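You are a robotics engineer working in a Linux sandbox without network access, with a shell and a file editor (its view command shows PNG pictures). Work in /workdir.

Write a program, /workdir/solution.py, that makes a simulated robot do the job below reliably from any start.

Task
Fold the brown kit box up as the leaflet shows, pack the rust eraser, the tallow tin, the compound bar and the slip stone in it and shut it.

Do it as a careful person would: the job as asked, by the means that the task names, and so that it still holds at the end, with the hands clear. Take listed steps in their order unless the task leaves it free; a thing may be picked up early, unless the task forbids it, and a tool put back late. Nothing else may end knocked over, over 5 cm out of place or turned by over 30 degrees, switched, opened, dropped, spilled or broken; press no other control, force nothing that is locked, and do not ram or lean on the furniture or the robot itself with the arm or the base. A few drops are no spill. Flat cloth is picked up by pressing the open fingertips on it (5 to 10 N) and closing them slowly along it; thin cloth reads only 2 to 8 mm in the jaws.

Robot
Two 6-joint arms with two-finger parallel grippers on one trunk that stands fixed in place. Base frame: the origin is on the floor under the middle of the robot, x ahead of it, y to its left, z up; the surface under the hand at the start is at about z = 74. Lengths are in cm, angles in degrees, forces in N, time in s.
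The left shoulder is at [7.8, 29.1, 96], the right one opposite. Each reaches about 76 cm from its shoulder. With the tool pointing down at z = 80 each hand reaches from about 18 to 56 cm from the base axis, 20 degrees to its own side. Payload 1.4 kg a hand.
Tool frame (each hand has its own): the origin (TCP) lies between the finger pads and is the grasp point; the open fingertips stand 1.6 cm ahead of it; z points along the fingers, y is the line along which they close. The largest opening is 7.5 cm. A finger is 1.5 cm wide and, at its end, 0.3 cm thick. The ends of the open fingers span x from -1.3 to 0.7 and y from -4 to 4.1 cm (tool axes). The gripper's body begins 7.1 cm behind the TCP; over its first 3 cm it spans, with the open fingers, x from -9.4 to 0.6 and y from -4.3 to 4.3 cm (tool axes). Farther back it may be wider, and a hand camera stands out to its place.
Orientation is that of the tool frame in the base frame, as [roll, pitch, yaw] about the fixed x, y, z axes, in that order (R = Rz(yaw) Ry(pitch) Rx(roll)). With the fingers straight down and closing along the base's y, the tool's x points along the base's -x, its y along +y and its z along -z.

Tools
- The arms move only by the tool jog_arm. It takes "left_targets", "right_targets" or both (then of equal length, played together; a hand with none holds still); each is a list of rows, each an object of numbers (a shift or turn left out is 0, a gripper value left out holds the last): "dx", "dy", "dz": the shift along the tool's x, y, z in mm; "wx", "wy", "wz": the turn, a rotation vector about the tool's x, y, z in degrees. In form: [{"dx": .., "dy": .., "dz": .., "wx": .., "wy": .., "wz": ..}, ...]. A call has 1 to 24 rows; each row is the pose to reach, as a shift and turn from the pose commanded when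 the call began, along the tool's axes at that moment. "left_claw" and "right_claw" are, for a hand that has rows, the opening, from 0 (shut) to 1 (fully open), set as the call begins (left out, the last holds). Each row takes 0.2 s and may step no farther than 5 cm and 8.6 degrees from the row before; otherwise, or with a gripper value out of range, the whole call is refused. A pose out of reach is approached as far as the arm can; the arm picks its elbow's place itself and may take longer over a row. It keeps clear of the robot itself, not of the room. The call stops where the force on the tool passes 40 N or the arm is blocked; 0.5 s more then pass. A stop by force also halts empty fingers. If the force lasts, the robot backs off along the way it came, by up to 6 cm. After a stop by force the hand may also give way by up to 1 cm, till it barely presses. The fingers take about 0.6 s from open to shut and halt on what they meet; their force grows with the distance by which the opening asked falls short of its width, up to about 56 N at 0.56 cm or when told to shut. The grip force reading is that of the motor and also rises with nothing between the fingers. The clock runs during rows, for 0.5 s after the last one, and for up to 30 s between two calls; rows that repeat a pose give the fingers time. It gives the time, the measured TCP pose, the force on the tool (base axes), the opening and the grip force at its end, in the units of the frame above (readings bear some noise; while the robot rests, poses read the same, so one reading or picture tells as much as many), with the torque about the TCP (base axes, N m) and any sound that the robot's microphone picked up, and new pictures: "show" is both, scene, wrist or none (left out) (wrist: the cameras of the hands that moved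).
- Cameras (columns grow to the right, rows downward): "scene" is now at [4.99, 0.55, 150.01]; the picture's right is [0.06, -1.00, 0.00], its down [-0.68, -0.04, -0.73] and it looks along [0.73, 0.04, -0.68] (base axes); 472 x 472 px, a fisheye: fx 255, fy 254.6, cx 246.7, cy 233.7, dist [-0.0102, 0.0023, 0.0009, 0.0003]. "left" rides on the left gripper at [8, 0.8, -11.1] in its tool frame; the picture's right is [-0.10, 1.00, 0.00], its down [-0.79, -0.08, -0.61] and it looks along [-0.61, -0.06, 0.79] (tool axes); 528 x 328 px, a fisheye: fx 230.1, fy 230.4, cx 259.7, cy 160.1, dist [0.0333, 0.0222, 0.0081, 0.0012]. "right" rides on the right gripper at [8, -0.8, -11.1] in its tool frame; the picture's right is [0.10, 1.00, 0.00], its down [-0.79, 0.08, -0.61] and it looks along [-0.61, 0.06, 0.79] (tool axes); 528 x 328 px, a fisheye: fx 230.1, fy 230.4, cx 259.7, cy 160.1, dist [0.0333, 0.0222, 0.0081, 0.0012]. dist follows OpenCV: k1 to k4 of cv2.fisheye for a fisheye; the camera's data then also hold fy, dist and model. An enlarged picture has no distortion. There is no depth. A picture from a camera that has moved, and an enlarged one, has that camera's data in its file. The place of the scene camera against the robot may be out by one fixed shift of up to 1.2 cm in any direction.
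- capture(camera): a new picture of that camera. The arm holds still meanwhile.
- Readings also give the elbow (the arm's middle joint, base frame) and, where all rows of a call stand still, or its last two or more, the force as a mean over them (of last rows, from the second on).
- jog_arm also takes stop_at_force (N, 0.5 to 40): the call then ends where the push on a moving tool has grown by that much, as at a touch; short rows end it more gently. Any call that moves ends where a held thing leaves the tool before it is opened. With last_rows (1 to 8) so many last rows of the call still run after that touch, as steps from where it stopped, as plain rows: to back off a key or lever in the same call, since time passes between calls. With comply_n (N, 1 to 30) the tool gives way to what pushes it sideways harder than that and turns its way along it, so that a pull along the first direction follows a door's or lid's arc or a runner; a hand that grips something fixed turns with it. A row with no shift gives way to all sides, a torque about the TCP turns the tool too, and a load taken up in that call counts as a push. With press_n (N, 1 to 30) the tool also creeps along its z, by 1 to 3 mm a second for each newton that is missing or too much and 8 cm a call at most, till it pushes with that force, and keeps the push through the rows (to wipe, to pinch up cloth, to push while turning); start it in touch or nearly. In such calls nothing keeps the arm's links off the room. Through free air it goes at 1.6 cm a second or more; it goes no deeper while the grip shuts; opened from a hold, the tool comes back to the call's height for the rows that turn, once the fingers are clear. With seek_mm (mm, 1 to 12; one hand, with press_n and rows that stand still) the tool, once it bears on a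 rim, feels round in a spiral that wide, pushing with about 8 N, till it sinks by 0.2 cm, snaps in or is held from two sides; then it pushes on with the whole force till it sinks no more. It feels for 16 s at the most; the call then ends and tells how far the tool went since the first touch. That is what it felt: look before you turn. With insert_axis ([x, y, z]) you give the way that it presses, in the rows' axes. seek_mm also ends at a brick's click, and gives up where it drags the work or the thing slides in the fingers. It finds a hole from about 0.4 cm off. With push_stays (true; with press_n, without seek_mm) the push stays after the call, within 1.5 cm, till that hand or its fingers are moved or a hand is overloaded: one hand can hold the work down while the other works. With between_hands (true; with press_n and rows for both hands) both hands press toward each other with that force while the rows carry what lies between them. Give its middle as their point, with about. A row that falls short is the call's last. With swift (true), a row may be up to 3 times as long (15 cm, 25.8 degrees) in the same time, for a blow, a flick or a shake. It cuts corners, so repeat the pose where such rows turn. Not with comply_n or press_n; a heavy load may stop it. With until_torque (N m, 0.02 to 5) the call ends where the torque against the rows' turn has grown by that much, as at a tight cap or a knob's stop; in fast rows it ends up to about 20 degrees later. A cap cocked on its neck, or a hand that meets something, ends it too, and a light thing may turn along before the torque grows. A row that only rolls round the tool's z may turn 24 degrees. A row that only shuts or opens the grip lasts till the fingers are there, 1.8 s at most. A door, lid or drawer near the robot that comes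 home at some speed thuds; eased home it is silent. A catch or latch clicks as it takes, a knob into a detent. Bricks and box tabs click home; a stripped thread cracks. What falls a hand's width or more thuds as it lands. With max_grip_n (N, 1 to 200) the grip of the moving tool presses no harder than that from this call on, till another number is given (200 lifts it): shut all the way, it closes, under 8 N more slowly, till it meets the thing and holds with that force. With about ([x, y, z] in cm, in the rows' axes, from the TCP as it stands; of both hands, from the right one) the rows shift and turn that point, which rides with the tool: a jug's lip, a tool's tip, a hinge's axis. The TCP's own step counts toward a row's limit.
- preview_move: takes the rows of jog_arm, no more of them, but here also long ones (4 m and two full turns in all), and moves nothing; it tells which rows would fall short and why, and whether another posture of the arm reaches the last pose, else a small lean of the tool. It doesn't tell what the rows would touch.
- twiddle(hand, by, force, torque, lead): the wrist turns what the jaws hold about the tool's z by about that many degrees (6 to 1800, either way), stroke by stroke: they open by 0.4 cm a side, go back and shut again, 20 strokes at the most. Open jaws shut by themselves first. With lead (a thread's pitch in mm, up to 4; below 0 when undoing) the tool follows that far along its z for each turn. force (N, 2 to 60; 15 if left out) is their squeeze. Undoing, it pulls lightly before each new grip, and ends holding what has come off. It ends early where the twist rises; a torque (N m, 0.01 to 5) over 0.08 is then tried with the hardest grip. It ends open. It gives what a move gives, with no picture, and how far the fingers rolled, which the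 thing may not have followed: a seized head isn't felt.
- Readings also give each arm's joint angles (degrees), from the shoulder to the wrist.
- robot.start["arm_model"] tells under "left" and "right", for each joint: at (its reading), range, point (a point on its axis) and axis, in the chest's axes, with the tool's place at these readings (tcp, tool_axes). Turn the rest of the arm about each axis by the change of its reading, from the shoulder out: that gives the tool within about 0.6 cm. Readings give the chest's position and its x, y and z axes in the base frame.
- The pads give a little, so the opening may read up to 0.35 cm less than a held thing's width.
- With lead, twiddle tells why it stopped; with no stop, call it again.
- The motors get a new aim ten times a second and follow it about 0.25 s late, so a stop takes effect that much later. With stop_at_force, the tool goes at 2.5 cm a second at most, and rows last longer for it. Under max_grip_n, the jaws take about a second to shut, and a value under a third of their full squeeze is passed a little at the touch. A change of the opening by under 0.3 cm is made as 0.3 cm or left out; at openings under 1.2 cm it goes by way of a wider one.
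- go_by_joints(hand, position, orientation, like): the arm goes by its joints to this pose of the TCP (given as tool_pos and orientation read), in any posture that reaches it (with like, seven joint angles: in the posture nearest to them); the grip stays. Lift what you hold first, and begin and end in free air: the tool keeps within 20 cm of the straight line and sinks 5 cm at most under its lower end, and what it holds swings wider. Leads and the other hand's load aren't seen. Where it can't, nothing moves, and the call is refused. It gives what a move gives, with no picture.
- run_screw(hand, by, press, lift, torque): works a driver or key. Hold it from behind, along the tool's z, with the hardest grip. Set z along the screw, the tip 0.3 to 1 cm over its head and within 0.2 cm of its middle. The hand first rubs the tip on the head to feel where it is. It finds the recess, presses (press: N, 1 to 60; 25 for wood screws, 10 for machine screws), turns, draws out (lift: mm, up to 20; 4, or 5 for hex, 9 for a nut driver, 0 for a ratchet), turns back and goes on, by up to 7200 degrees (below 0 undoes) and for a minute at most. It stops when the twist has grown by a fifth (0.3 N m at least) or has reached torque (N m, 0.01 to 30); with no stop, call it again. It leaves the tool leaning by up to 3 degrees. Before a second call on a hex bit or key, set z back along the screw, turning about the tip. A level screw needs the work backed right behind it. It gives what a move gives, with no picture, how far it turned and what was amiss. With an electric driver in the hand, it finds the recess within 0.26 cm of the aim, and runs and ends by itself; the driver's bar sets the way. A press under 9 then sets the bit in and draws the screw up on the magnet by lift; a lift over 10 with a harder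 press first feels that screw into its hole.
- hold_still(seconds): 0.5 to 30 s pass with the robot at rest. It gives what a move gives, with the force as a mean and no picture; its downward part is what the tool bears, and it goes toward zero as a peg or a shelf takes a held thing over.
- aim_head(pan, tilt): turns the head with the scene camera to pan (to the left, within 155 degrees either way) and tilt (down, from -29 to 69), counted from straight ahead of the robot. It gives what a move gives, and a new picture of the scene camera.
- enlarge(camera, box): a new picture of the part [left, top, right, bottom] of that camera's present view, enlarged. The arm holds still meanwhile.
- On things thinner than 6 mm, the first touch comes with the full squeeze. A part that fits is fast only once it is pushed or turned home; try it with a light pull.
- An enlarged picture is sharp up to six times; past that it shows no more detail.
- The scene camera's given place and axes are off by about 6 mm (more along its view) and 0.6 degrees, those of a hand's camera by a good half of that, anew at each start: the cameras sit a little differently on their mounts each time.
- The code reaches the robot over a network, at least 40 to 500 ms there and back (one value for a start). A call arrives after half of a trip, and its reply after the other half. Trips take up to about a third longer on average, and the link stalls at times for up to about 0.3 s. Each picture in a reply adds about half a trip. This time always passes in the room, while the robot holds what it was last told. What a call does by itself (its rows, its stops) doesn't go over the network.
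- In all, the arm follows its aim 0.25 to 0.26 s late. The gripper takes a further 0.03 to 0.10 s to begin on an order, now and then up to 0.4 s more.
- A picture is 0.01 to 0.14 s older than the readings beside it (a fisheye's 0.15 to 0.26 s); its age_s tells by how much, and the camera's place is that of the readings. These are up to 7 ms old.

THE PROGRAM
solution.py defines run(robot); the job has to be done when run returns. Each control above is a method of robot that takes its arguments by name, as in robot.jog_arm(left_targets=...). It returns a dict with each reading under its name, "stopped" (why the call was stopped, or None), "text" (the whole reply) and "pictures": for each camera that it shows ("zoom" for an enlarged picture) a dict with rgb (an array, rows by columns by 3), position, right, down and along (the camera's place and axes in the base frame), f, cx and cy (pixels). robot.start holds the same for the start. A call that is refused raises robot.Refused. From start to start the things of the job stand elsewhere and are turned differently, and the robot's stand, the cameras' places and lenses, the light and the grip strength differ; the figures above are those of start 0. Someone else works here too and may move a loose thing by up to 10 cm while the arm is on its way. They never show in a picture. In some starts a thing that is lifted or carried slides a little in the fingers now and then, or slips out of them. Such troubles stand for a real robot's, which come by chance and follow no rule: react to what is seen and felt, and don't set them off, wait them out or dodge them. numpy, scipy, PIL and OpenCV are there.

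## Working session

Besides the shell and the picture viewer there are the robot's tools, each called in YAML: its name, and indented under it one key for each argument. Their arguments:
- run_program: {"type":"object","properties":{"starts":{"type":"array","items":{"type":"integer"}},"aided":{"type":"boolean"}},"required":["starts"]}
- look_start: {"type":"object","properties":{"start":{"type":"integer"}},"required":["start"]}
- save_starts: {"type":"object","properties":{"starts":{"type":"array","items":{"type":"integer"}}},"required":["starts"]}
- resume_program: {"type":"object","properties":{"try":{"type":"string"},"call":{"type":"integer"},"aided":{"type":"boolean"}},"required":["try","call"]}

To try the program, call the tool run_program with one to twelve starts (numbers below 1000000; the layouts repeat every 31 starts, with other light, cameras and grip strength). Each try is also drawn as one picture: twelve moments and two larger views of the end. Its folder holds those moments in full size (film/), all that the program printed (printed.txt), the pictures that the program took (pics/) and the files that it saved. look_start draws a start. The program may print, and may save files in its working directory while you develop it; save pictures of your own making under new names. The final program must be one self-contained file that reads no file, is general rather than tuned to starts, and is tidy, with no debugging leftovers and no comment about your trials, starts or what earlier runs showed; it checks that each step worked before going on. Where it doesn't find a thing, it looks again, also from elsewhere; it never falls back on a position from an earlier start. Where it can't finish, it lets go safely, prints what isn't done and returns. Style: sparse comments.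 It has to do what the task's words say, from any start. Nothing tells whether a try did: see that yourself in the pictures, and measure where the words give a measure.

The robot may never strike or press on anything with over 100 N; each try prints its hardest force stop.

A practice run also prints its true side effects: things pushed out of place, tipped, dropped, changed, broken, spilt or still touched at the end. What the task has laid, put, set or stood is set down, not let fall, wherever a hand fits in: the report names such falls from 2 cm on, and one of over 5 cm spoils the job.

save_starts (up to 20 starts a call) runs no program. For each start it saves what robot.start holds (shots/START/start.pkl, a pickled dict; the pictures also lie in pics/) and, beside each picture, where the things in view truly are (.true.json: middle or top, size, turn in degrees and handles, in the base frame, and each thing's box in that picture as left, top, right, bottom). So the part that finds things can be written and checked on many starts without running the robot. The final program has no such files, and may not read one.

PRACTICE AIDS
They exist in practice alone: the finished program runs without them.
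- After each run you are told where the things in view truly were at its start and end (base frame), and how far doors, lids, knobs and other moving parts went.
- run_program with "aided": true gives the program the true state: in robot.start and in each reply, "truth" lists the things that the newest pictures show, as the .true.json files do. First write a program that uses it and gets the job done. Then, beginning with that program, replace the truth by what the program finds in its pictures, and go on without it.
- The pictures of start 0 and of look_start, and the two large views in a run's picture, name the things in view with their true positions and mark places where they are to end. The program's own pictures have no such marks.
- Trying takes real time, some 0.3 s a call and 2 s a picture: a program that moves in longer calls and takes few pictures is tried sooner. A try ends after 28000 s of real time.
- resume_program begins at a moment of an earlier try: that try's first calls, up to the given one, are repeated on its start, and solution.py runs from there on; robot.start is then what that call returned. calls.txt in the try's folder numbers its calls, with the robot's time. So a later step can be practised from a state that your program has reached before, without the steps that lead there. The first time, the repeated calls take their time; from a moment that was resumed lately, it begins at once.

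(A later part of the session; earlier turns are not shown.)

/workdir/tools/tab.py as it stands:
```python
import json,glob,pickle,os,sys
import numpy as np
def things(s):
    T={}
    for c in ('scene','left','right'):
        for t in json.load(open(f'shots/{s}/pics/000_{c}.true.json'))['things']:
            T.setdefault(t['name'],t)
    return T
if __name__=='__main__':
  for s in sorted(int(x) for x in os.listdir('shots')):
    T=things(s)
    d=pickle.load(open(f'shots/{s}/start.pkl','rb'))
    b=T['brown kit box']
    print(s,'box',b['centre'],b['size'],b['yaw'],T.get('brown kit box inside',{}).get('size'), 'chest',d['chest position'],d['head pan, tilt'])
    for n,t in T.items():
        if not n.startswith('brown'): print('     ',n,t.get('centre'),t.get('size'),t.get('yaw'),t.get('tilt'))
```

```bash
cd /workdir; ls -R runs/004_start0; head -70 runs/004_start0/printed.txt; cat runs/004_start0/calls.txt
```

```text
runs/004_start0:
calls.txt
film
film.png
pics
printed.txt
solution.py

runs/004_start0/film:
00_0s.png
01_0s.png
02_5s.png
03_5s.png
04_5s.png
05_5s.png
06_11s.png
07_11s.png
08_11s.png
09_11s.png
10_13s.png
11_13s.png

runs/004_start0/pics:
000_left.json
000_left.png
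000_right.json
000_right.png
000_scene.json
000_scene.png
003_scene.json
003_scene.png
004_zoom.json
004_zoom.png
005_zoom.json
005_zoom.png
006_zoom.json
006_zoom.png
007_zoom.json
007_zoom.png
008_zoom.json
008_zoom.png
009_zoom.json
009_zoom.png
010_scene.json
010_scene.png
011_zoom.json
011_zoom.png
['Refused', 'start']
t: 1.7
left_tool_pos: [22.15, 42.26, 100.01]
left_orientation: [179.3, -0.3, 179.9]
left_wrist_force: [0.9, 1.1, 1.2]
left_moment: [0.01, 0.01, 0.04]
left_grip_width: 7.5
left_finger_force: 0.0
left_joint angles: [-30.2, -7.1, 0.0, 106.8, 80.3, 90.7, -30.3]
left_elbow: [4.88, 29.39, 122.19]
right_tool_pos: [31.07, -12.07, 95.17]
right_orientation: [179.4, 0.2, -179.7]
right_wrist_force: [-0.1, 0.9, 0.1]
right_moment: [0.0, -0.01, 0.0]
right_grip_width: 7.5
right_finger_force: 0.1
right_joint angles: [31.1, 15.7, 0.0, 93.0, 70.8, 89.6, 30.8]
right_elbow: [13.8, -25.31, 121.4]
chest position: [0.01, -0.02, 95.98]
chest axes: [[1.0, 0.0001, 0.0], [-0.0001, 1.0, 0.0], [0.0, 0.0, 1.0]]
head pan, tilt: [3.3, 42.8]
t: 3.6
left_tool_pos: [22.11, 42.23, 100.02]
left_orientation: [179.6, -0.3, 180.0]
left_wrist_force: [1.1, -0.1, 0.5]
left_moment: [0.02, -0.03, 0.01]
left_grip_width: 7.5
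left_finger_force: 0.1
left_joint angles: [-30.4, -7.1, 0.0, 106.7, 80.4, 90.5, -30.4]
left_elbow: [4.88, 29.39, 122.19]
right_tool_pos: [22.16, -42.22, 100.0]
right_orientation: [-179.6, -0.1, -179.8]
right_wrist_force: [1.0, 0.7, 0.7]
right_moment: [-0.02, 0.0, -0.01]
right_grip_width: 7.5
right_finger_force: 0.1
right_joint angles: [-30.4, -7.2, 0.0, 106.8, 80.3, 90.4, -30.6]
right_elbow: [4.92, -29.29, 122.21]
chest position: [0.01, -0.02, 95.98]
chest axes: [[1.0, -0.0001, 0.0], [0.0001, 1.0, 0.0], [0.0, 0.0, 1.0]]
head pan, tilt: [3.3, 42.8]
t: 5.1
left_tool_pos: [22.11, 42.23, 100.01]
left_orientation: [179.6, -0.3, 180.0]
left_wrist_force: [1.0, 0.4, 1.1]
left_moment: [0.01, 0.01, -0.02]
left_grip_width: 7.5
left_finger_force: 0.0
left_joint angles: [-30.4, -7.1, 0.0, 106.8, 80.4, 90.5, -30.4]
left_elbow: [4.88, 29.39, 122.19]
right_tool_pos: [22.15, -42.23, 100.0]
right_orientation: [-179.6, -0.1, -179.9]
right_wrist_force: [0.4, -0.8, 0.4]
right_moment: [-0.04, 0.03, -0.01]
right_grip_width: 7.5
right_finger_force: 0.0
right_joint angles: [-30.5, -7.2, 0.0, 106.8, 80.3, 90.4, -30.6]
right_elbow: [4.92, -29.29, 122.21]
chest position: [0.01, -0.02, 95.98]
chest axes: [[1.0, 0.0, 0.0], [0.0, 1.0, 0.0], [0.0, 0.0, 1.0]]
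head pan, tilt: [3.1, 44.9]
[
{
"name": "brown kit box",
"centre": [
46.4,
2.5,
74.1
],
"size": [
1 1.7 s go_by_joints
2 3.6 s go_by_joints
3 5.1 s aim_head
4 5.8 s enlarge
5 6.5 s enlarge
6 7.2 s enlarge
7 8.0 s enlarge
8 8.7 s enlarge
9 9.5 s enlarge
10 11.4 s aim_head
11 12.1 s enlarge
```

View /workdir/runs/004_start0/film.png

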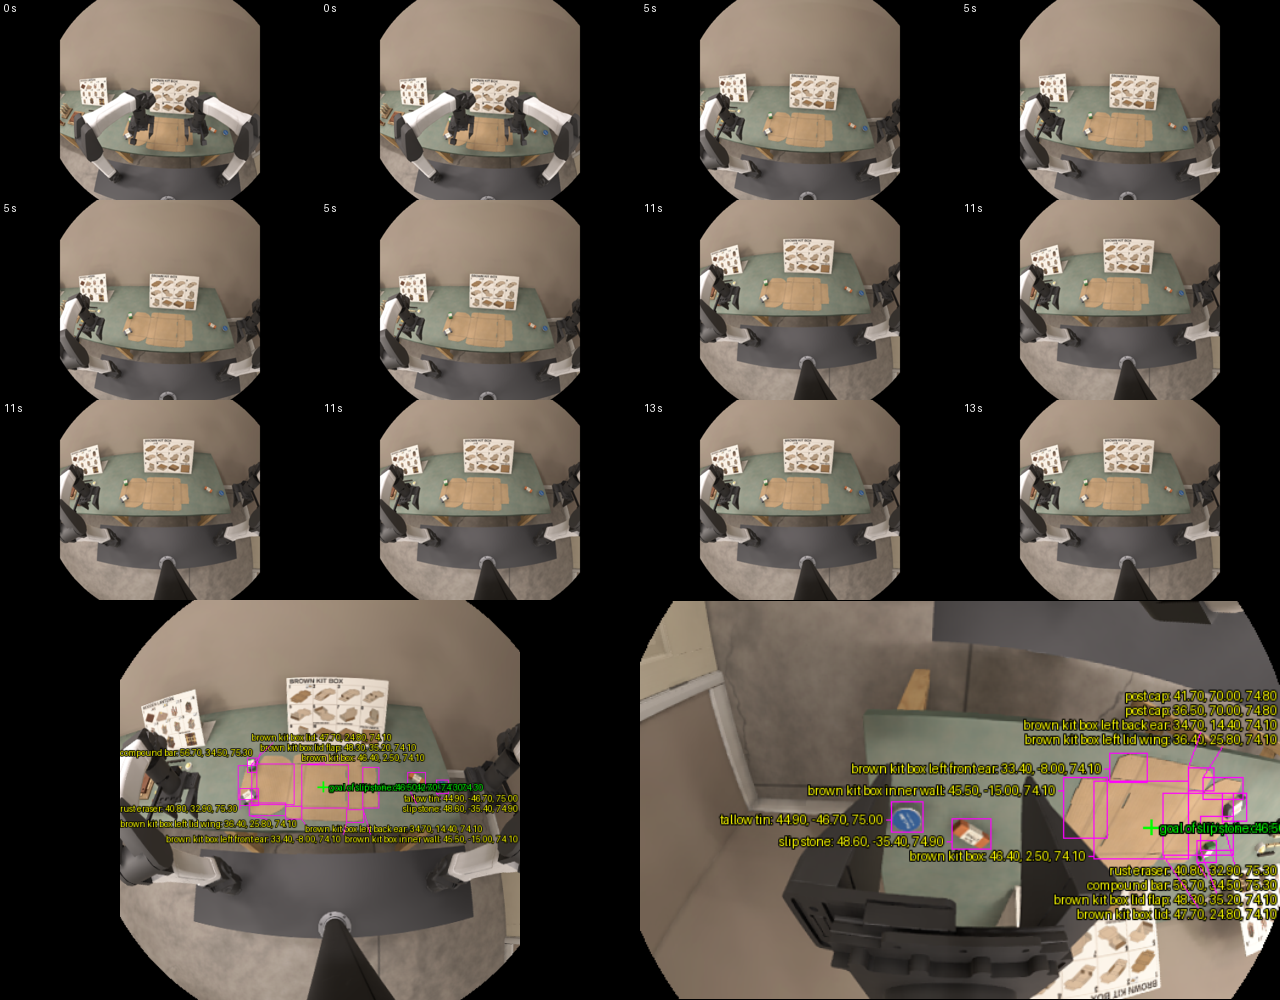

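```bash
cd /workdir; cat > tools/mont.py <<'E'
import sys
from PIL import Image, ImageDraw
import os
def mont(files,out,cols=2,scale=1.0):
    ims=[Image.open(f).convert('RGB') for f in files]
    ims=[i.resize((int(i.width*scale),int(i.height*scale)),Image.LANCZOS) for i in ims]
    w=max(i.width for i in ims); 
    rows=[ims[k:k+cols] for k in range(0,len(ims),cols)]
    hs=[max(i.height for i in r) for r in rows]
    M=Image.new('RGB',(w*cols,sum(hs)))
    d=ImageDraw.Draw(M)
    for k,(i,f) in enumerate(zip(ims,files)):
        x,y=w*(k%cols),sum(hs[:k//cols])
        M.paste(i,(x,y)); d.text((x+3,y+3),os.path.basename(f),fill=(255,255,0))
    M.save(out)
if __name__=='__main__':
    mont(sys.argv[4:],sys.argv[1],int(sys.argv[2]),float(sys.argv[3]))
E
P=runs/004_start0/pics; python3 tools/mont.py /tmp/a.png 2 1.6 $P/005_zoom.png $P/006_zoom.png $P/007_zoom.png $P/008_zoom.png;  python3 tools/mont.py /tmp/b.png 2 1.7 $P/009_zoom.png $P/011_zoom.png
```

```text
(no output)
```

View /tmp/a.png

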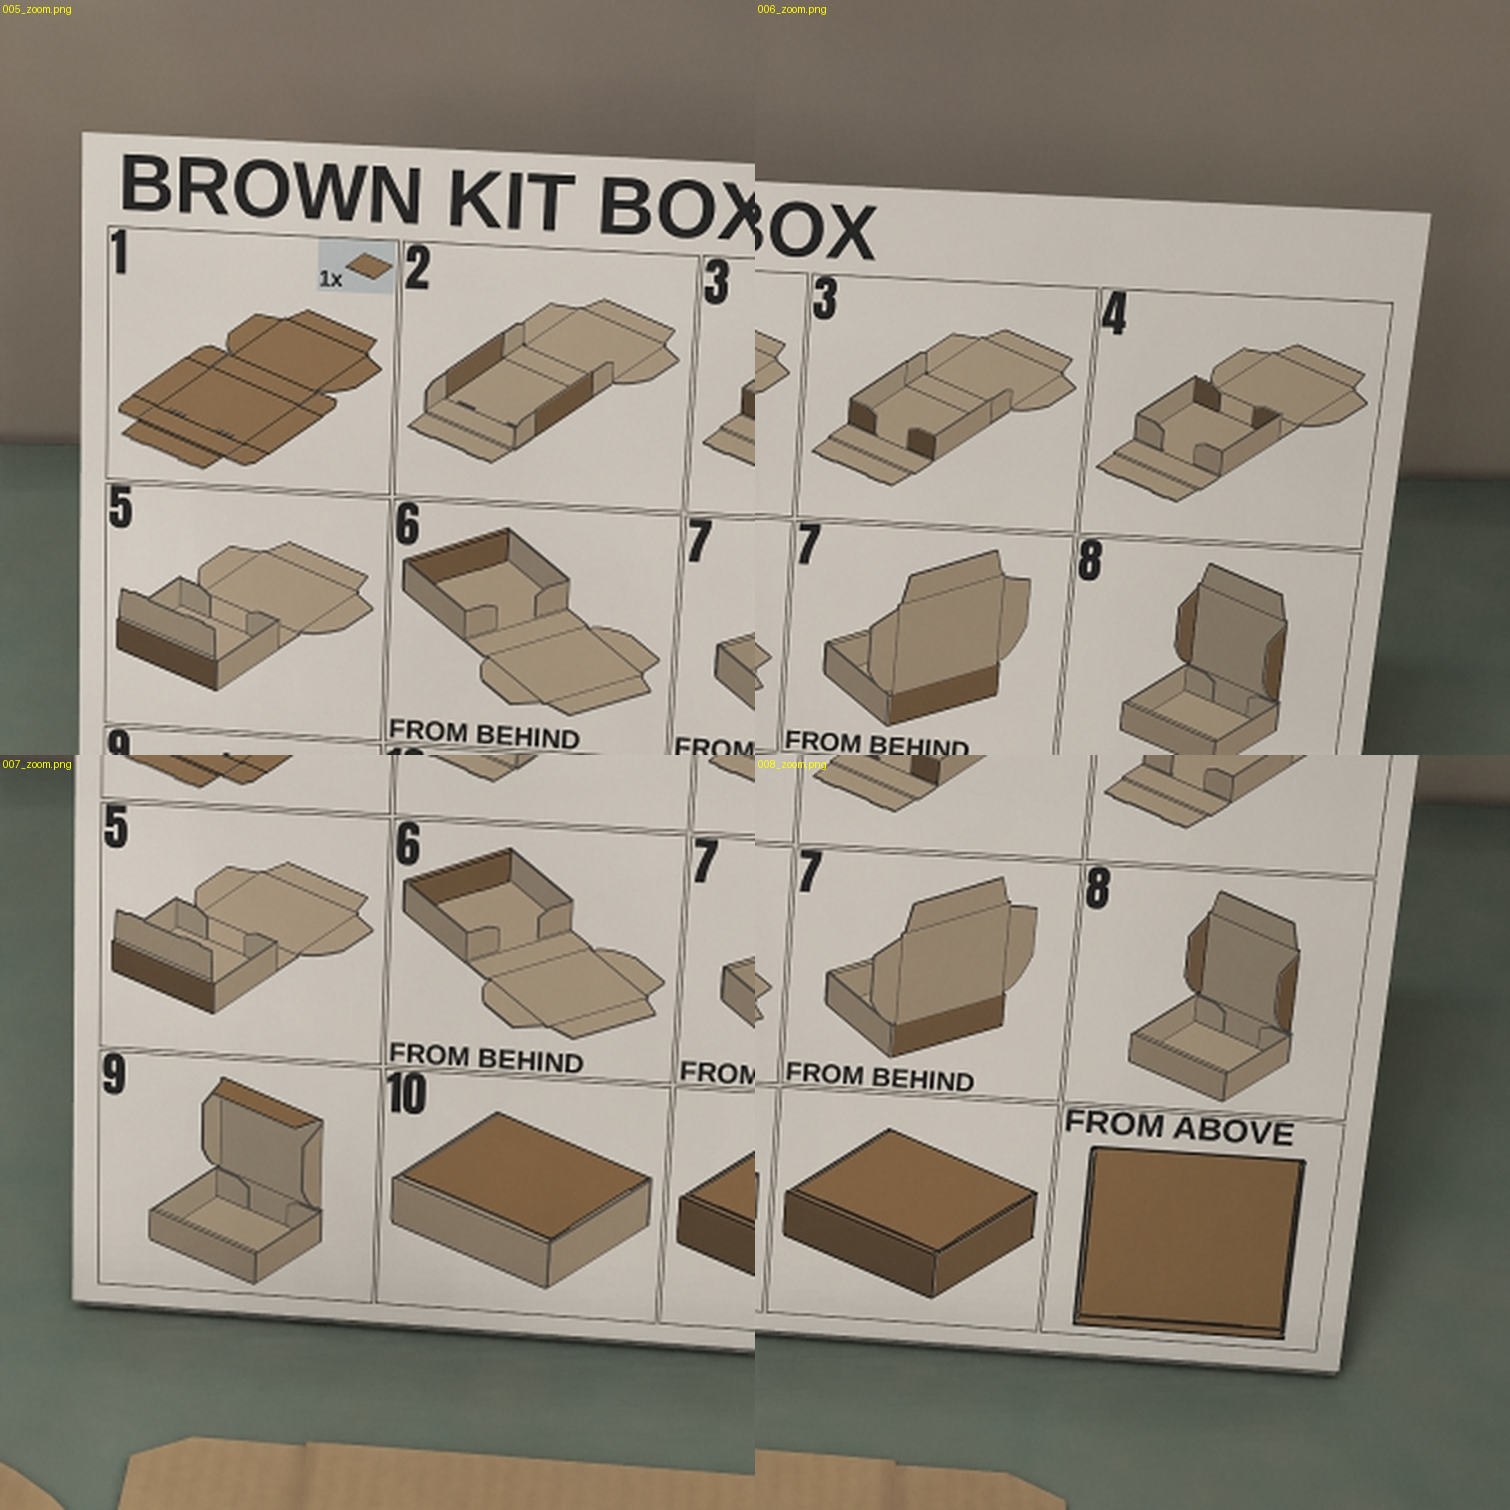

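View /tmp/b.png

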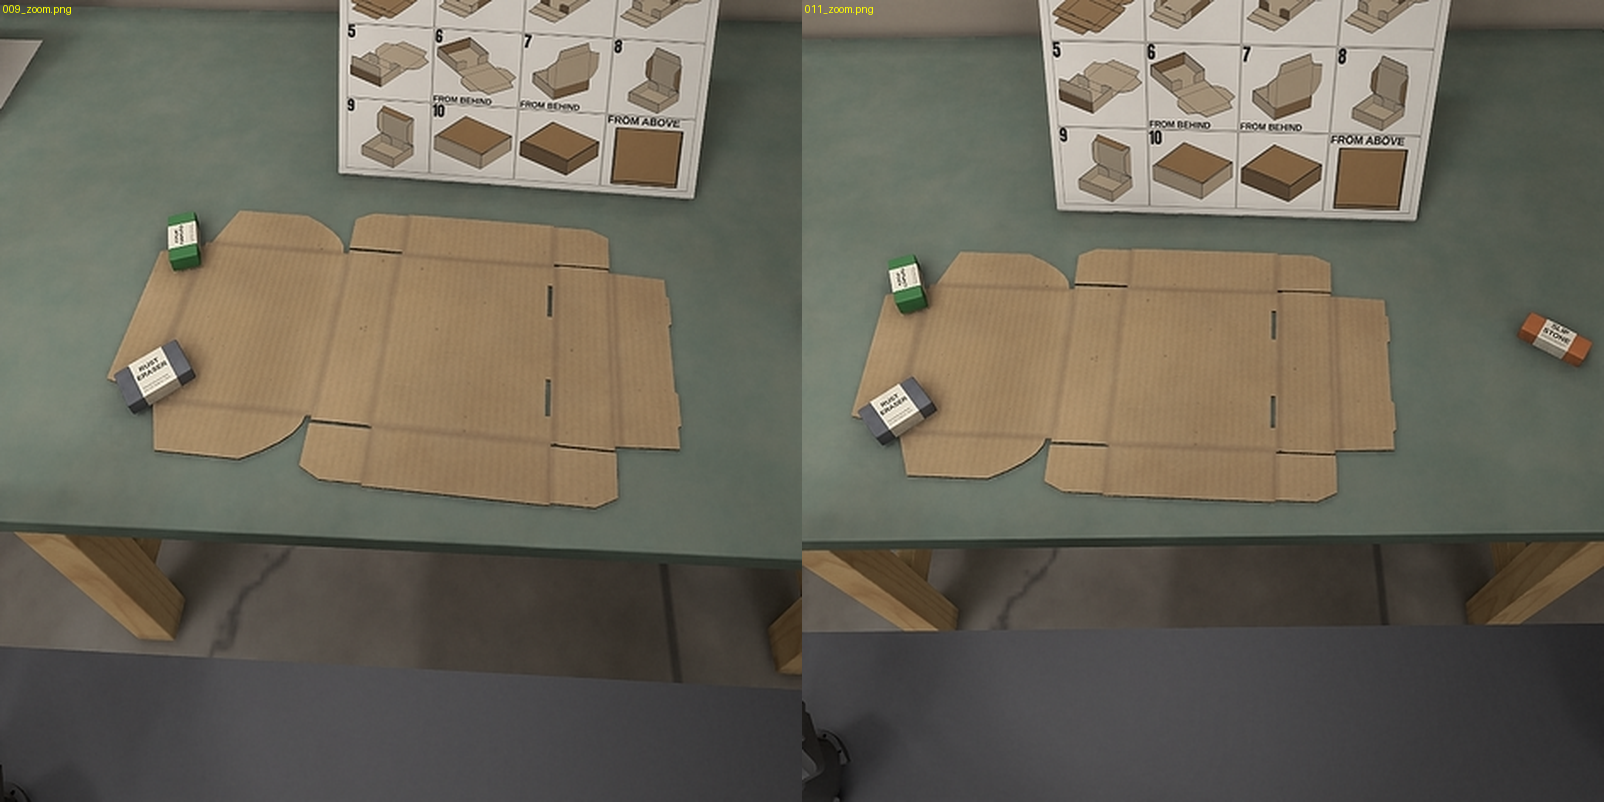

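```bash
cd /workdir; python3 -m pip list 2>/dev/null | head -50; which gcc g++ cc; python3 --version
cat > tools/parts.py <<'E'
import sys; sys.path.insert(0,'tools')
from tab import things
import numpy as np, os
acc={}
for s in range(31):
    T=things(s); b=T['brown kit box']; c=np.array(b['centre']); 
    ax=[np.array(t['axis']) for n,t in T.items() if n in('brown kit box back wall','brown kit box lid')]
    a=np.radians(b['yaw'])
    R=np.array([[np.cos(a),-np.sin(a),0],[np.sin(a),np.cos(a),0],[0,0,1]])
    for n,t in T.items():
        if 'pivot' in t:
            acc.setdefault(n,[]).append(np.r_[R.T@(np.array(t['pivot'])-c),R.T@(np.array(t['centre'])-c),R.T@np.array(t['axis']), R.T@(np.array(t.get('handles',[c])[0])-c),t['now']])
np.set_printoptions(precision=2,suppress=True,linewidth=200)
for n,v in sorted(acc.items()): print(n.ljust(32),len(v),np.mean(v,0), np.max(np.abs(np.array(v)[:,-1])))
E
python3 tools/parts.py
```

```text
Python 3.13.15
brown kit box back wall          29 [-0.    8.67  0.    0.   11.43  0.    1.   -0.    0.    0.    0.    0.   -0.02] 0.1
brown kit box front wall         27 [ -0.02  -8.66   0.    -0.02 -11.43   0.    -1.     0.     0.     0.     0.     0.     0.  ] 0.0
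brown kit box inner wall         19 [ -0.   -14.84   0.    -0.01 -17.56   0.    -1.     0.     0.    -0.01 -19.48   0.     0.  ] 0.0
brown kit box left back ear      26 [-12.47   8.33   0.   -12.4   11.27   0.     1.    -0.     0.   -11.3   13.51   0.     0.  ] 0.0
brown kit box left front ear     27 [-12.47  -8.31   0.01 -12.4  -11.26   0.01  -1.     0.     0.   -11.31 -13.51   0.01   0.  ] 0.0
brown kit box left lid wing      27 [ -9.19  22.33   0.01 -11.32  22.69   0.02   0.     1.     0.   -13.08  23.99   0.02   0.  ] 0.0
brown kit box left side          22 [ -9.64  -0.01   0.   -12.41  -0.01   0.     0.     1.     0.     0.     0.     0.     0.  ] 0.0
brown kit box lid                26 [ 0.01 14.17 -0.02  0.02 22.33  0.02  1.   -0.    0.    0.    0.    0.    0.03] 0.1
brown kit box lid flap           21 [ 0.02 30.46  0.01  0.01 32.77 -0.03  1.   -0.    0.    0.03 34.36 -0.03  0.  ] 0.0
brown kit box right back ear     14 [12.47  8.31  0.01 12.4  11.28  0.01  1.   -0.    0.   11.96 13.52  0.01  0.  ] 0.0
brown kit box right front ear    12 [ 12.46  -8.33   0.    12.39 -11.26   0.    -1.    -0.     0.    11.95 -13.54   0.01   0.  ] 0.0
brown kit box right lid wing     15 [ 9.19 22.33  0.01 11.34 22.67  0.02 -0.   -1.    0.   13.11 23.97  0.02  0.  ] 0.0
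brown kit box right side         11 [ 9.64  0.01  0.   12.4   0.02  0.    0.   -1.    0.    0.    0.    0.    0.  ] 0.0
brown kit box wall top           21 [ -0.02 -14.17   0.    -0.02 -14.52   0.    -1.     0.     0.     0.     0.     0.     0.  ] 0.0which: no gcc in (/usr/local/sbin:/usr/local/bin:/usr/sbin:/usr/bin:/sbin:/bin)
which: no g++ in (/usr/local/sbin:/usr/local/bin:/usr/sbin:/usr/bin:/sbin:/bin)
which: no cc in (/usr/local/sbin:/usr/local/bin:/usr/sbin:/usr/bin:/sbin:/bin)
```

```bash
cd /workdir; cat > solution.py <<'E'
import numpy as np, json, pickle
def run(robot):
    r=robot.go_by_joints(hand='left',position=[8,52,104],orientation=[180,0,-120])
    print(r['text'][:400])
    r=robot.go_by_joints(hand='right',position=[8,-52,104],orientation=[180,0,120])
    r=robot.aim_head(pan=0,tilt=58)
    out=[r]
    out.append(robot.enlarge(camera='scene',box=[90,130,290,330]))
    out.append(robot.enlarge(camera='scene',box=[200,130,400,330]))
    pickle.dump(out,open('look.pkl','wb'))
E
```

```text
(no output)
```

run_program:
  starts: [0,1,2,3,4,5,6,7,8,9,10,11]
  aided: true

```text
start 0: the program crashed; ended at 0 s after 1 calls; force stops 0; side effects: none; picture: runs/005_start0/film.png
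truly, at the start (base frame, cm): brown kit box middle [46.4, 2.5, 74.1], turned -3.0 degrees; rust eraser middle [40.8, 32.9, 75.3], turned -51.0 degrees; brown kit box inside top [46.5, 2.7, 74.3], turned -3.0 degrees; tallow tin middle [44.9, -46.7, 75.0], turned -155.0 degrees; compound bar middle [56.7, 34.5, 75.3], turned 19.0 degrees; slip stone middle [48.6, -35.4, 74.9], turned -125.0 degrees; brown kit box left front ear middle [33.4, -8.0, 74.1], turned to 0.0 degrees (shut 90.0, open 0.0); brown kit box left back ear middle [34.7, 14.4, 74.1], turned to 0.0 degrees (shut 90.0, open 0.0); brown kit box inner wall middle [45.5, -15.0, 74.1], turned to 0.0 degrees (shut 90.0, open 0.0); brown kit box wall top middle [45.6, -12.0, 74.1], turned to 0.0 degrees (shut 90.0, open 0.0); brown kit box front wall middle [45.8, -8.9, 74.1], turned to -0.0 degrees (shut 90.0, open 0.0); brown kit box left side middle [34.0, 3.2, 74.1], turned to 0.0 degrees (shut 90.0, open 0.0); brown kit box left lid wing middle [36.4, 25.8, 74.1], turned to 0.0 degrees (shut 90.0, open 0.0); brown kit box back wall middle [47.1, 13.9, 74.1], turned to 0.0 degrees (shut 90.0, open 0.0); brown kit box lid middle [47.7, 24.8, 74.1], turned to -0.0 degrees (shut 90.0, open 0.0); brown kit box right front ear middle [58.2, -9.4, 74.1], turned to -0.0 degrees (shut 90.0, open 0.0)
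truly, at the end (base frame, cm): brown kit box middle [46.4, 2.5, 74.1], turned -3.0 degrees; rust eraser middle [40.8, 32.9, 75.3], turned -51.0 degrees; brown kit box inside top [46.5, 2.7, 74.3], turned -3.0 degrees; tallow tin middle [44.9, -46.7, 75.0], turned -155.0 degrees; compound bar middle [56.7, 34.5, 75.3], turned 19.0 degrees; slip stone middle [48.6, -35.4, 74.9], turned -125.0 degrees; brown kit box left front ear middle [33.4, -8.0, 74.1], turned to 0.0 degrees (shut 90.0, open 0.0); brown kit box left back ear middle [34.7, 14.4, 74.1], turned to 0.0 degrees (shut 90.0, open 0.0); brown kit box inner wall middle [45.5, -15.0, 74.1], turned to 0.0 degrees (shut 90.0, open 0.0); brown kit box wall top middle [45.6, -12.0, 74.1], turned to 0.0 degrees (shut 90.0, open 0.0); brown kit box front wall middle [45.8, -8.9, 74.1], turned to -0.0 degrees (shut 90.0, open 0.0); brown kit box left side middle [34.0, 3.2, 74.1], turned to 0.0 degrees (shut 90.0, open 0.0); brown kit box left lid wing middle [36.4, 25.8, 74.1], turned to 0.0 degrees (shut 90.0, open 0.0); brown kit box back wall middle [47.1, 13.9, 74.1], turned to 0.0 degrees (shut 90.0, open 0.0); brown kit box lid middle [47.7, 24.8, 74.1], turned to -0.0 degrees (shut 90.0, open 0.0); brown kit box right front ear middle [58.2, -9.4, 74.1], turned to -0.0 degrees (shut 90.0, open 0.0)
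truly, parts that move: brown kit box left front ear turns from 90 (shut) to 0 (open) degrees: 0 at the start, 0 to 0 on the way, 0 at the end; brown kit box left back ear turns from 90 (shut) to 0 (open) degrees: 0 at the start, 0 to 0 on the way, 0 at the end; brown kit box inner wall turns from 90 (shut) to 0 (open) degrees: 0 at the start, 0 to 0 on the way, 0 at the end; brown kit box wall top turns from 90 (shut) to 0 (open) degrees: 0 at the start, 0 to 0 on the way, 0 at the end; brown kit box front wall turns from 90 (shut) to 0 (open) degrees: -0 at the start, -0 to -0 on the way, -0 at the end; brown kit box left side turns from 90 (shut) to 0 (open) degrees: 0 at the start, 0 to 0 on the way, 0 at the end; brown kit box left lid wing turns from 90 (shut) to 0 (open) degrees: 0 at the start, 0 to 0 on the way, 0 at the end; brown kit box back wall turns from 90 (shut) to 0 (open) degrees: 0 at the start, 0 to 0 on the way, 0 at the end
Traceback (most recent call last):
  File "solution.py", line 3, in run
    r=robot.go_by_joints(hand='left',position=[8,52,104],orientation=[180,0,-120])
Refused: it found no way there; nothing moved

start 1: the program crashed; ended at 0 s after 1 calls; force stops 0; side effects: none; picture: runs/005_start1/film.png
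truly, at the start (base frame, cm): brown kit box middle [43.0, -5.8, 74.1], turned 5.0 degrees; rust eraser middle [28.8, 29.8, 75.0], turned -16.0 degrees; brown kit box inside top [43.0, -5.7, 74.3], turned 5.0 degrees; tallow tin middle [32.6, -39.8, 75.0], turned 162.0 degrees; compound bar middle [45.7, 39.8, 75.0], turned -84.0 degrees; slip stone middle [56.1, -33.9, 74.9], turned 162.0 degrees; brown kit box left front ear middle [31.7, -18.2, 74.1], turned to -0.0 degrees (shut 90.0, open 0.0); brown kit box left side middle [30.7, -7.0, 74.1], turned to 0.0 degrees (shut 90.0, open 0.0); brown kit box left back ear middle [29.6, 4.2, 74.1], turned to 0.0 degrees (shut 90.0, open 0.0); brown kit box left lid wing middle [29.6, 15.7, 74.1], turned to 0.0 degrees (shut 90.0, open 0.0); brown kit box front wall middle [44.1, -17.2, 74.1], turned to -0.0 degrees (shut 90.0, open 0.0); brown kit box wall top middle [44.4, -20.3, 74.1], turned to -0.0 degrees (shut 90.0, open 0.0); brown kit box inner wall middle [44.7, -23.3, 74.1], turned to -0.0 degrees (shut 90.0, open 0.0); brown kit box back wall middle [41.9, 5.5, 74.1], turned to -0.0 degrees (shut 90.0, open 0.0); brown kit box lid middle [40.9, 16.4, 74.1], turned to 0.0 degrees (shut 90.0, open 0.0); brown kit box lid flap middle [39.9, 26.8, 74.1], turned to 0.0 degrees (shut 90.0, open 0.0)
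truly, at the end (base frame, cm): brown kit box middle [43.0, -5.8, 74.1], turned 5.0 degrees; rust eraser middle [28.8, 29.8, 75.0], turned -16.0 degrees; brown kit box inside top [43.0, -5.7, 74.3], turned 5.0 degrees; tallow tin middle [32.6, -39.8, 75.0], turned 162.0 degrees; compound bar middle [45.7, 39.8, 75.0], turned -84.0 degrees; slip stone middle [56.1, -33.9, 74.9], turned 162.0 degrees; brown kit box left front ear middle [31.7, -18.2, 74.1], turned to -0.0 degrees (shut 90.0, open 0.0); brown kit box left side middle [30.7, -7.0, 74.1], turned to 0.0 degrees (shut 90.0, open 0.0); brown kit box left back ear middle [29.6, 4.2, 74.1], turned to 0.0 degrees (shut 90.0, open 0.0); brown kit box left lid wing middle [29.6, 15.7, 74.1], turned to 0.0 degrees (shut 90.0, open 0.0); brown kit box front wall middle [44.1, -17.2, 74.1], turned to -0.0 degrees (shut 90.0, open 0.0); brown kit box wall top middle [44.4, -20.3, 74.1], turned to -0.0 degrees (shut 90.0, open 0.0); brown kit box inner wall middle [44.7, -23.3, 74.1], turned to -0.0 degrees (shut 90.0, open 0.0); brown kit box back wall middle [41.9, 5.5, 74.1], turned to -0.0 degrees (shut 90.0, open 0.0); brown kit box lid middle [40.9, 16.4, 74.1], turned to 0.0 degrees (shut 90.0, open 0.0); brown kit box lid flap middle [39.9, 26.8, 74.1], turned to 0.0 degrees (shut 90.0, open 0.0)
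truly, parts that move: brown kit box left front ear turns from 90 (shut) to 0 (open) degrees: -0 at the start, -0 to -0 on the way, -0 at the end; brown kit box left side turns from 90 (shut) to 0 (open) degrees: 0 at the start, 0 to 0 on the way, 0 at the end; brown kit box left back ear turns from 90 (shut) to 0 (open) degrees: 0 at the start, 0 to 0 on the way, 0 at the end; brown kit box left lid wing turns from 90 (shut) to 0 (open) degrees: 0 at the start, 0 to 0 on the way, 0 at the end; brown kit box front wall turns from 90 (shut) to 0 (open) degrees: -0 at the start, -0 to -0 on the way, -0 at the end; brown kit box wall top turns from 90 (shut) to 0 (open) degrees: -0 at the start, -0 to -0 on the way, -0 at the end; brown kit box inner wall turns from 90 (shut) to 0 (open) degrees: -0 at the start, -0 to -0 on the way, -0 at the end; brown kit box back wall turns from 90 (shut) to 0 (open) degrees: -0 at the start, -0 to -0 on the way, -0 at the end
Traceback (most recent call last):
  File "solution.py", line 3, in run
    r=robot.go_by_joints(hand='left',position=[8,52,104],orientation=[180,0,-120])
Refused: it found no way there; nothing moved

start 2: the program crashed; ended at 0 s after 1 calls; force stops 0; side effects: none; picture: runs/005_start2/film.png
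truly, at the start (base frame, cm): brown kit box middle [40.7, -2.7, 74.1], turned -10.0 degrees; rust eraser middle [31.3, 44.6, 75.0], turned 45.0 degrees; brown kit box inside top [40.7, -2.5, 74.3], turned -10.0 degrees; tallow tin middle [30.7, -45.3, 75.0], turned -44.0 degrees; compound bar middle [46.0, 32.9, 75.2], turned -159.0 degrees; slip stone middle [33.9, -32.8, 74.9], turned -9.0 degrees; brown kit box left back ear middle [30.4, 10.5, 74.1], turned to 0.0 degrees (shut 90.0, open 0.0); brown kit box left front ear middle [26.6, -11.7, 74.1], turned to 0.0 degrees (shut 90.0, open 0.0); brown kit box front wall middle [38.8, -14.0, 74.1], turned to -0.0 degrees (shut 90.0, open 0.0); brown kit box wall top middle [38.2, -17.0, 74.1], turned to 0.0 degrees (shut 90.0, open 0.0); brown kit box left lid wing middle [33.4, 21.6, 74.2], turned to 0.0 degrees (shut 90.0, open 0.0); brown kit box inner wall middle [37.7, -20.0, 74.1], turned to 0.0 degrees (shut 90.0, open 0.0); brown kit box left side middle [28.5, -0.6, 74.1], turned to 0.0 degrees (shut 90.0, open 0.0); brown kit box back wall middle [42.7, 8.6, 74.1], turned to -0.0 degrees (shut 90.0, open 0.0); brown kit box lid middle [44.5, 19.3, 74.2], turned to 0.0 degrees (shut 90.0, open 0.0); brown kit box right front ear middle [51.0, -15.9, 74.1], turned to -0.0 degrees (shut 90.0, open 0.0)
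truly, at the end (base frame, cm): brown kit box middle [40.7, -2.7, 74.1], turned -10.0 degrees; rust eraser middle [31.3, 44.6, 75.0], turned 45.0 degrees; brown kit box inside top [40.7, -2.5, 74.3], turned -10.0 degrees; tallow tin middle [30.7, -45.3, 75.0], turned -44.0 degrees; compound bar middle [46.0, 32.9, 75.2], turned -159.0 degrees; slip stone middle [33.9, -32.8, 74.9], turned -9.0 degrees; brown kit box left back ear middle [30.4, 10.5, 74.1], turned to 0.0 degrees (shut 90.0, open 0.0); brown kit box left front ear middle [26.6, -11.7, 74.1], turned to 0.0 degrees (shut 90.0, open 0.0); brown kit box front wall middle [38.8, -14.0, 74.1], turned to -0.0 degrees (shut 90.0, open 0.0); brown kit box wall top middle [38.2, -17.0, 74.1], turned to 0.0 degrees (shut 90.0, open 0.0); brown kit box left lid wing middle [33.4, 21.6, 74.2], turned to 0.0 degrees (shut 90.0, open 0.0); brown kit box inner wall middle [37.7, -20.0, 74.1], turned to 0.0 degrees (shut 90.0, open 0.0); brown kit box left side middle [28.5, -0.6, 74.1], turned to 0.0 degrees (shut 90.0, open 0.0); brown kit box back wall middle [42.7, 8.6, 74.1], turned to -0.0 degrees (shut 90.0, open 0.0); brown kit box lid middle [44.5, 19.3, 74.2], turned to 0.0 degrees (shut 90.0, open 0.0); brown kit box right front ear middle [51.0, -15.9, 74.1], turned to -0.0 degrees (shut 90.0, open 0.0)
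truly, parts that move: brown kit box left back ear turns from 90 (shut) to 0 (open) degrees: 0 at the start, 0 to 0 on the way, 0 at the end; brown kit box left front ear turns from 90 (shut) to 0 (open) degrees: 0 at the start, 0 to 0 on the way, 0 at the end; brown kit box front wall turns from 90 (shut) to 0 (open) degrees: -0 at the start, -0 to -0 on the way, -0 at the end; brown kit box wall top turns from 90 (shut) to 0 (open) degrees: 0 at the start, 0 to 0 on the way, 0 at the end; brown kit box left lid wing turns from 90 (shut) to 0 (open) degrees: 0 at the start, 0 to 0 on the way, 0 at the end; brown kit box inner wall turns from 90 (shut) to 0 (open) degrees: 0 at the start, 0 to 0 on the way, 0 at the end; brown kit box left side turns from 90 (shut) to 0 (open) degrees: 0 at the start, 0 to 0 on the way, 0 at the end; brown kit box back wall turns from 90 (shut) to 0 (open) degrees: -0 at the start, -0 to -0 on the way, -0 at the end
Traceback (most recent call last):
  File "solution.py", line 3, in run
    r=robot.go_by_joints(hand='left',position=[8,52,104],orientation=[180,0,-120])
Refused: it found no way there; nothing moved

start 3: the program crashed; ended at 0 s after 1 calls; force stops 0; side effects: none; picture: runs/005_start3/film.png
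truly, at the start (base frame, cm): brown kit box middle [44.8, 2.4, 74.2], turned 168.0 degrees; rust eraser middle [45.0, 41.0, 75.0], turned 38.0 degrees; brown kit box inside top [44.8, 2.2, 74.3], turned 168.0 degrees; tallow tin middle [37.8, -39.7, 75.0], turned 72.0 degrees; compound bar middle [36.4, 33.2, 75.0], turned 56.0 degrees; slip stone middle [49.9, -38.8, 74.9], turned 93.0 degrees; brown kit box right lid wing middle [29.1, -17.5, 74.2], turned to -0.0 degrees (shut 90.0, open 0.0); brown kit box right back ear middle [30.4, -6.1, 74.2], turned to -0.0 degrees (shut 90.0, open 0.0); brown kit box lid middle [40.3, -19.5, 74.2], turned to 0.1 degrees (shut 90.0, open 0.0); brown kit box back wall middle [42.5, -8.8, 74.2], turned to -0.1 degrees (shut 90.0, open 0.0); brown kit box right front ear middle [35.0, 16.0, 74.2], turned to 0.0 degrees (shut 90.0, open 0.0); brown kit box right side middle [32.7, 4.9, 74.2], turned to -0.0 degrees (shut 90.0, open 0.0); brown kit box lid flap middle [38.2, -29.7, 74.1], turned to -0.0 degrees (shut 90.0, open 0.0); brown kit box left lid wing middle [51.3, -22.1, 74.2], turned to -0.0 degrees (shut 90.0, open 0.0); brown kit box front wall middle [47.2, 13.6, 74.2], turned to 0.0 degrees (shut 90.0, open 0.0); brown kit box left back ear middle [54.7, -11.1, 74.2], turned to -0.0 degrees (shut 90.0, open 0.0)
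truly, at the end (base frame, cm): brown kit box middle [44.8, 2.4, 74.2], turned 168.0 degrees; rust eraser middle [45.0, 41.0, 75.0], turned 38.0 degrees; brown kit box inside top [44.8, 2.2, 74.3], turned 168.0 degrees; tallow tin middle [37.8, -39.7, 75.0], turned 72.0 degrees; compound bar middle [36.4, 33.2, 75.0], turned 56.0 degrees; slip stone middle [49.9, -38.8, 74.9], turned 93.0 degrees; brown kit box right lid wing middle [29.1, -17.5, 74.2], turned to -0.0 degrees (shut 90.0, open 0.0); brown kit box right back ear middle [30.4, -6.1, 74.2], turned to -0.0 degrees (shut 90.0, open 0.0); brown kit box lid middle [40.3, -19.5, 74.2], turned to 0.1 degrees (shut 90.0, open 0.0); brown kit box back wall middle [42.5, -8.8, 74.2], turned to -0.1 degrees (shut 90.0, open 0.0); brown kit box right front ear middle [35.0, 16.0, 74.2], turned to 0.0 degrees (shut 90.0, open 0.0); brown kit box right side middle [32.7, 4.9, 74.2], turned to -0.0 degrees (shut 90.0, open 0.0); brown kit box lid flap middle [38.2, -29.7, 74.1], turned to -0.0 degrees (shut 90.0, open 0.0); brown kit box left lid wing middle [51.3, -22.1, 74.2], turned to -0.0 degrees (shut 90.0, open 0.0); brown kit box front wall middle [47.2, 13.6, 74.2], turned to 0.0 degrees (shut 90.0, open 0.0); brown kit box left back ear middle [54.7, -11.1, 74.2], turned to -0.0 degrees (shut 90.0, open 0.0)
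truly, parts that move: brown kit box right lid wing turns from 90 (shut) to 0 (open) degrees: -0 at the start, -0 to -0 on the way, -0 at the end; brown kit box right back ear turns from 90 (shut) to 0 (open) degrees: -0 at the start, -0 to -0 on the way, -0 at the end; brown kit box lid turns from 90 (shut) to 0 (open) degrees: 0.1 at the start, 0.1 to 0.1 on the way, 0.1 at the end; brown kit box back wall turns from 90 (shut) to 0 (open) degrees: -0.1 at the start, -0.1 to -0.1 on the way, -0.1 at the end; brown kit box right front ear turns from 90 (shut) to 0 (open) degrees: 0 at the start, 0 to 0 on the way, 0 at the end; brown kit box right side turns from 90 (shut) to 0 (open) degrees: -0 at the start, -0 to -0 on the way, -0 at the end; brown kit box lid flap turns from 90 (shut) to 0 (open) degrees: -0 at the start, -0 to -0 on the way, -0 at the end; brown kit box left lid wing turns from 90 (shut) to 0 (open) degrees: -0 at the start, -0 to -0 on the way, -0 at the end
Traceback (most recent call last):
  File "solution.py", line 3, in run
    r=robot.go_by_joints(hand='left',position=[8,52,104],orientation=[180,0,-120])
Refused: it found no way there; nothing moved

start 4: the program crashed; ended at 0 s after 1 calls; force stops 0; side effects: none; picture: runs/005_start4/film.png
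truly, at the start (base frame, cm): brown kit box middle [44.6, 3.7, 74.1], turned -17.0 degrees; rust eraser middle [47.0, 43.9, 75.0], turned 30.0 degrees; brown kit box inside top [44.7, 3.9, 74.3], turned -17.0 degrees; tallow tin middle [57.3, -43.2, 75.0], turned 57.0 degrees; compound bar middle [32.5, 38.0, 75.0], turned 74.0 degrees; slip stone middle [34.4, -35.3, 74.9], turned -86.0 degrees; brown kit box left front ear middle [29.5, -3.5, 74.1], turned to -0.0 degrees (shut 90.0, open 0.0); brown kit box inner wall middle [39.5, -13.1, 74.1], turned to -0.0 degrees (shut 90.0, open 0.0); brown kit box wall top middle [40.4, -10.2, 74.1], turned to -0.0 degrees (shut 90.0, open 0.0); brown kit box front wall middle [41.3, -7.2, 74.1], turned to -0.0 degrees (shut 90.0, open 0.0); brown kit box left side middle [32.7, 7.3, 74.1], turned to 0.0 degrees (shut 90.0, open 0.0); brown kit box left back ear middle [36.0, 18.1, 74.1], turned to 0.0 degrees (shut 90.0, open 0.0); brown kit box right front ear middle [53.2, -10.7, 74.1], turned to -0.0 degrees (shut 90.0, open 0.0); brown kit box back wall middle [48.0, 14.6, 74.1], turned to -0.0 degrees (shut 90.0, open 0.0); brown kit box left lid wing middle [40.4, 28.7, 74.1], turned to 0.0 degrees (shut 90.0, open 0.0); brown kit box right side middle [56.5, 0.1, 74.1], turned to 0.0 degrees (shut 90.0, open 0.0)
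truly, at the end (base frame, cm): brown kit box middle [44.6, 3.7, 74.1], turned -17.0 degrees; rust eraser middle [47.0, 43.9, 75.0], turned 30.0 degrees; brown kit box inside top [44.7, 3.9, 74.3], turned -17.0 degrees; tallow tin middle [57.3, -43.2, 75.0], turned 57.0 degrees; compound bar middle [32.5, 38.0, 75.0], turned 74.0 degrees; slip stone middle [34.4, -35.3, 74.9], turned -86.0 degrees; brown kit box left front ear middle [29.5, -3.5, 74.1], turned to -0.0 degrees (shut 90.0, open 0.0); brown kit box inner wall middle [39.5, -13.1, 74.1], turned to -0.0 degrees (shut 90.0, open 0.0); brown kit box wall top middle [40.4, -10.2, 74.1], turned to -0.0 degrees (shut 90.0, open 0.0); brown kit box front wall middle [41.3, -7.2, 74.1], turned to -0.0 degrees (shut 90.0, open 0.0); brown kit box left side middle [32.7, 7.3, 74.1], turned to 0.0 degrees (shut 90.0, open 0.0); brown kit box left back ear middle [36.0, 18.1, 74.1], turned to 0.0 degrees (shut 90.0, open 0.0); brown kit box right front ear middle [53.2, -10.7, 74.1], turned to -0.0 degrees (shut 90.0, open 0.0); brown kit box back wall middle [48.0, 14.6, 74.1], turned to -0.0 degrees (shut 90.0, open 0.0); brown kit box left lid wing middle [40.4, 28.7, 74.1], turned to 0.0 degrees (shut 90.0, open 0.0); brown kit box right side middle [56.5, 0.1, 74.1], turned to 0.0 degrees (shut 90.0, open 0.0)
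truly, parts that move: brown kit box left front ear turns from 90 (shut) to 0 (open) degrees: -0 at the start, -0 to -0 on the way, -0 at the end; brown kit box inner wall turns from 90 (shut) to 0 (open) degrees: -0 at the start, -0 to -0 on the way, -0 at the end; brown kit box wall top turns from 90 (shut) to 0 (open) degrees: -0 at the start, -0 to -0 on the way, -0 at the end; brown kit box front wall turns from 90 (shut) to 0 (open) degrees: -0 at the start, -0 to -0 on the way, -0 at the end; brown kit box left side turns from 90 (shut) to 0 (open) degrees: 0 at the start, 0 to 0 on the way, 0 at the end; brown kit box left back ear turns from 90 (shut) to 0 (open) degrees: 0 at the start, 0 to 0 on the way, 0 at the end; brown kit box right front ear turns from 90 (shut) to 0 (open) degrees: -0 at the start, -0 to -0 on the way, -0 at the end; brown kit box back wall turns from 90 (shut) to 0 (open) degrees: -0 at the start, -0 to -0 on the way, -0 at the end
Traceback (most recent call last):
  File "solution.py", line 3, in run
    r=robot.go_by_joints(hand='left',position=[8,52,104],orientation=[180,0,-120])
Refused: it found no way there; nothing moved

start 5: the program crashed; ended at 0 s after 1 calls; force stops 0; side effects: none; picture: runs/005_start5/film.png
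truly, at the start (base frame, cm): brown kit box middle [52.1, 3.3, 74.1], turned 23.0 degrees; rust eraser middle [73.7, 44.6, 75.0], turned 52.0 degrees; brown kit box inside top [52.0, 3.5, 74.3], turned 23.0 degrees; tallow tin middle [54.4, -45.9, 75.0], turned 108.0 degrees; compound bar middle [44.1, 33.0, 75.3], turned 144.0 degrees; slip stone middle [68.3, -43.2, 74.9], turned 129.0 degrees; brown kit box left lid wing middle [32.8, 19.8, 74.1], turned to 0.0 degrees (shut 90.0, open 0.0); brown kit box left back ear middle [36.3, 8.8, 74.1], turned to 0.0 degrees (shut 90.0, open 0.0); brown kit box lid middle [43.3, 23.9, 74.1], turned to -0.0 degrees (shut 90.0, open 0.0); brown kit box back wall middle [47.6, 13.9, 74.1], turned to 0.0 degrees (shut 90.0, open 0.0); brown kit box left side middle [40.7, -1.5, 74.1], turned to 0.0 degrees (shut 90.0, open 0.0); brown kit box lid flap middle [39.2, 33.5, 74.1], turned to 0.0 degrees (shut 90.0, open 0.0); brown kit box right lid wing middle [53.6, 28.7, 74.1], turned to 0.0 degrees (shut 90.0, open 0.0); brown kit box right back ear middle [59.1, 18.6, 74.1], turned to 0.0 degrees (shut 90.0, open 0.0); brown kit box left front ear middle [45.1, -11.9, 74.1], turned to 0.0 degrees (shut 90.0, open 0.0); brown kit box right side middle [63.5, 8.2, 74.1], turned to -0.0 degrees (shut 90.0, open 0.0)
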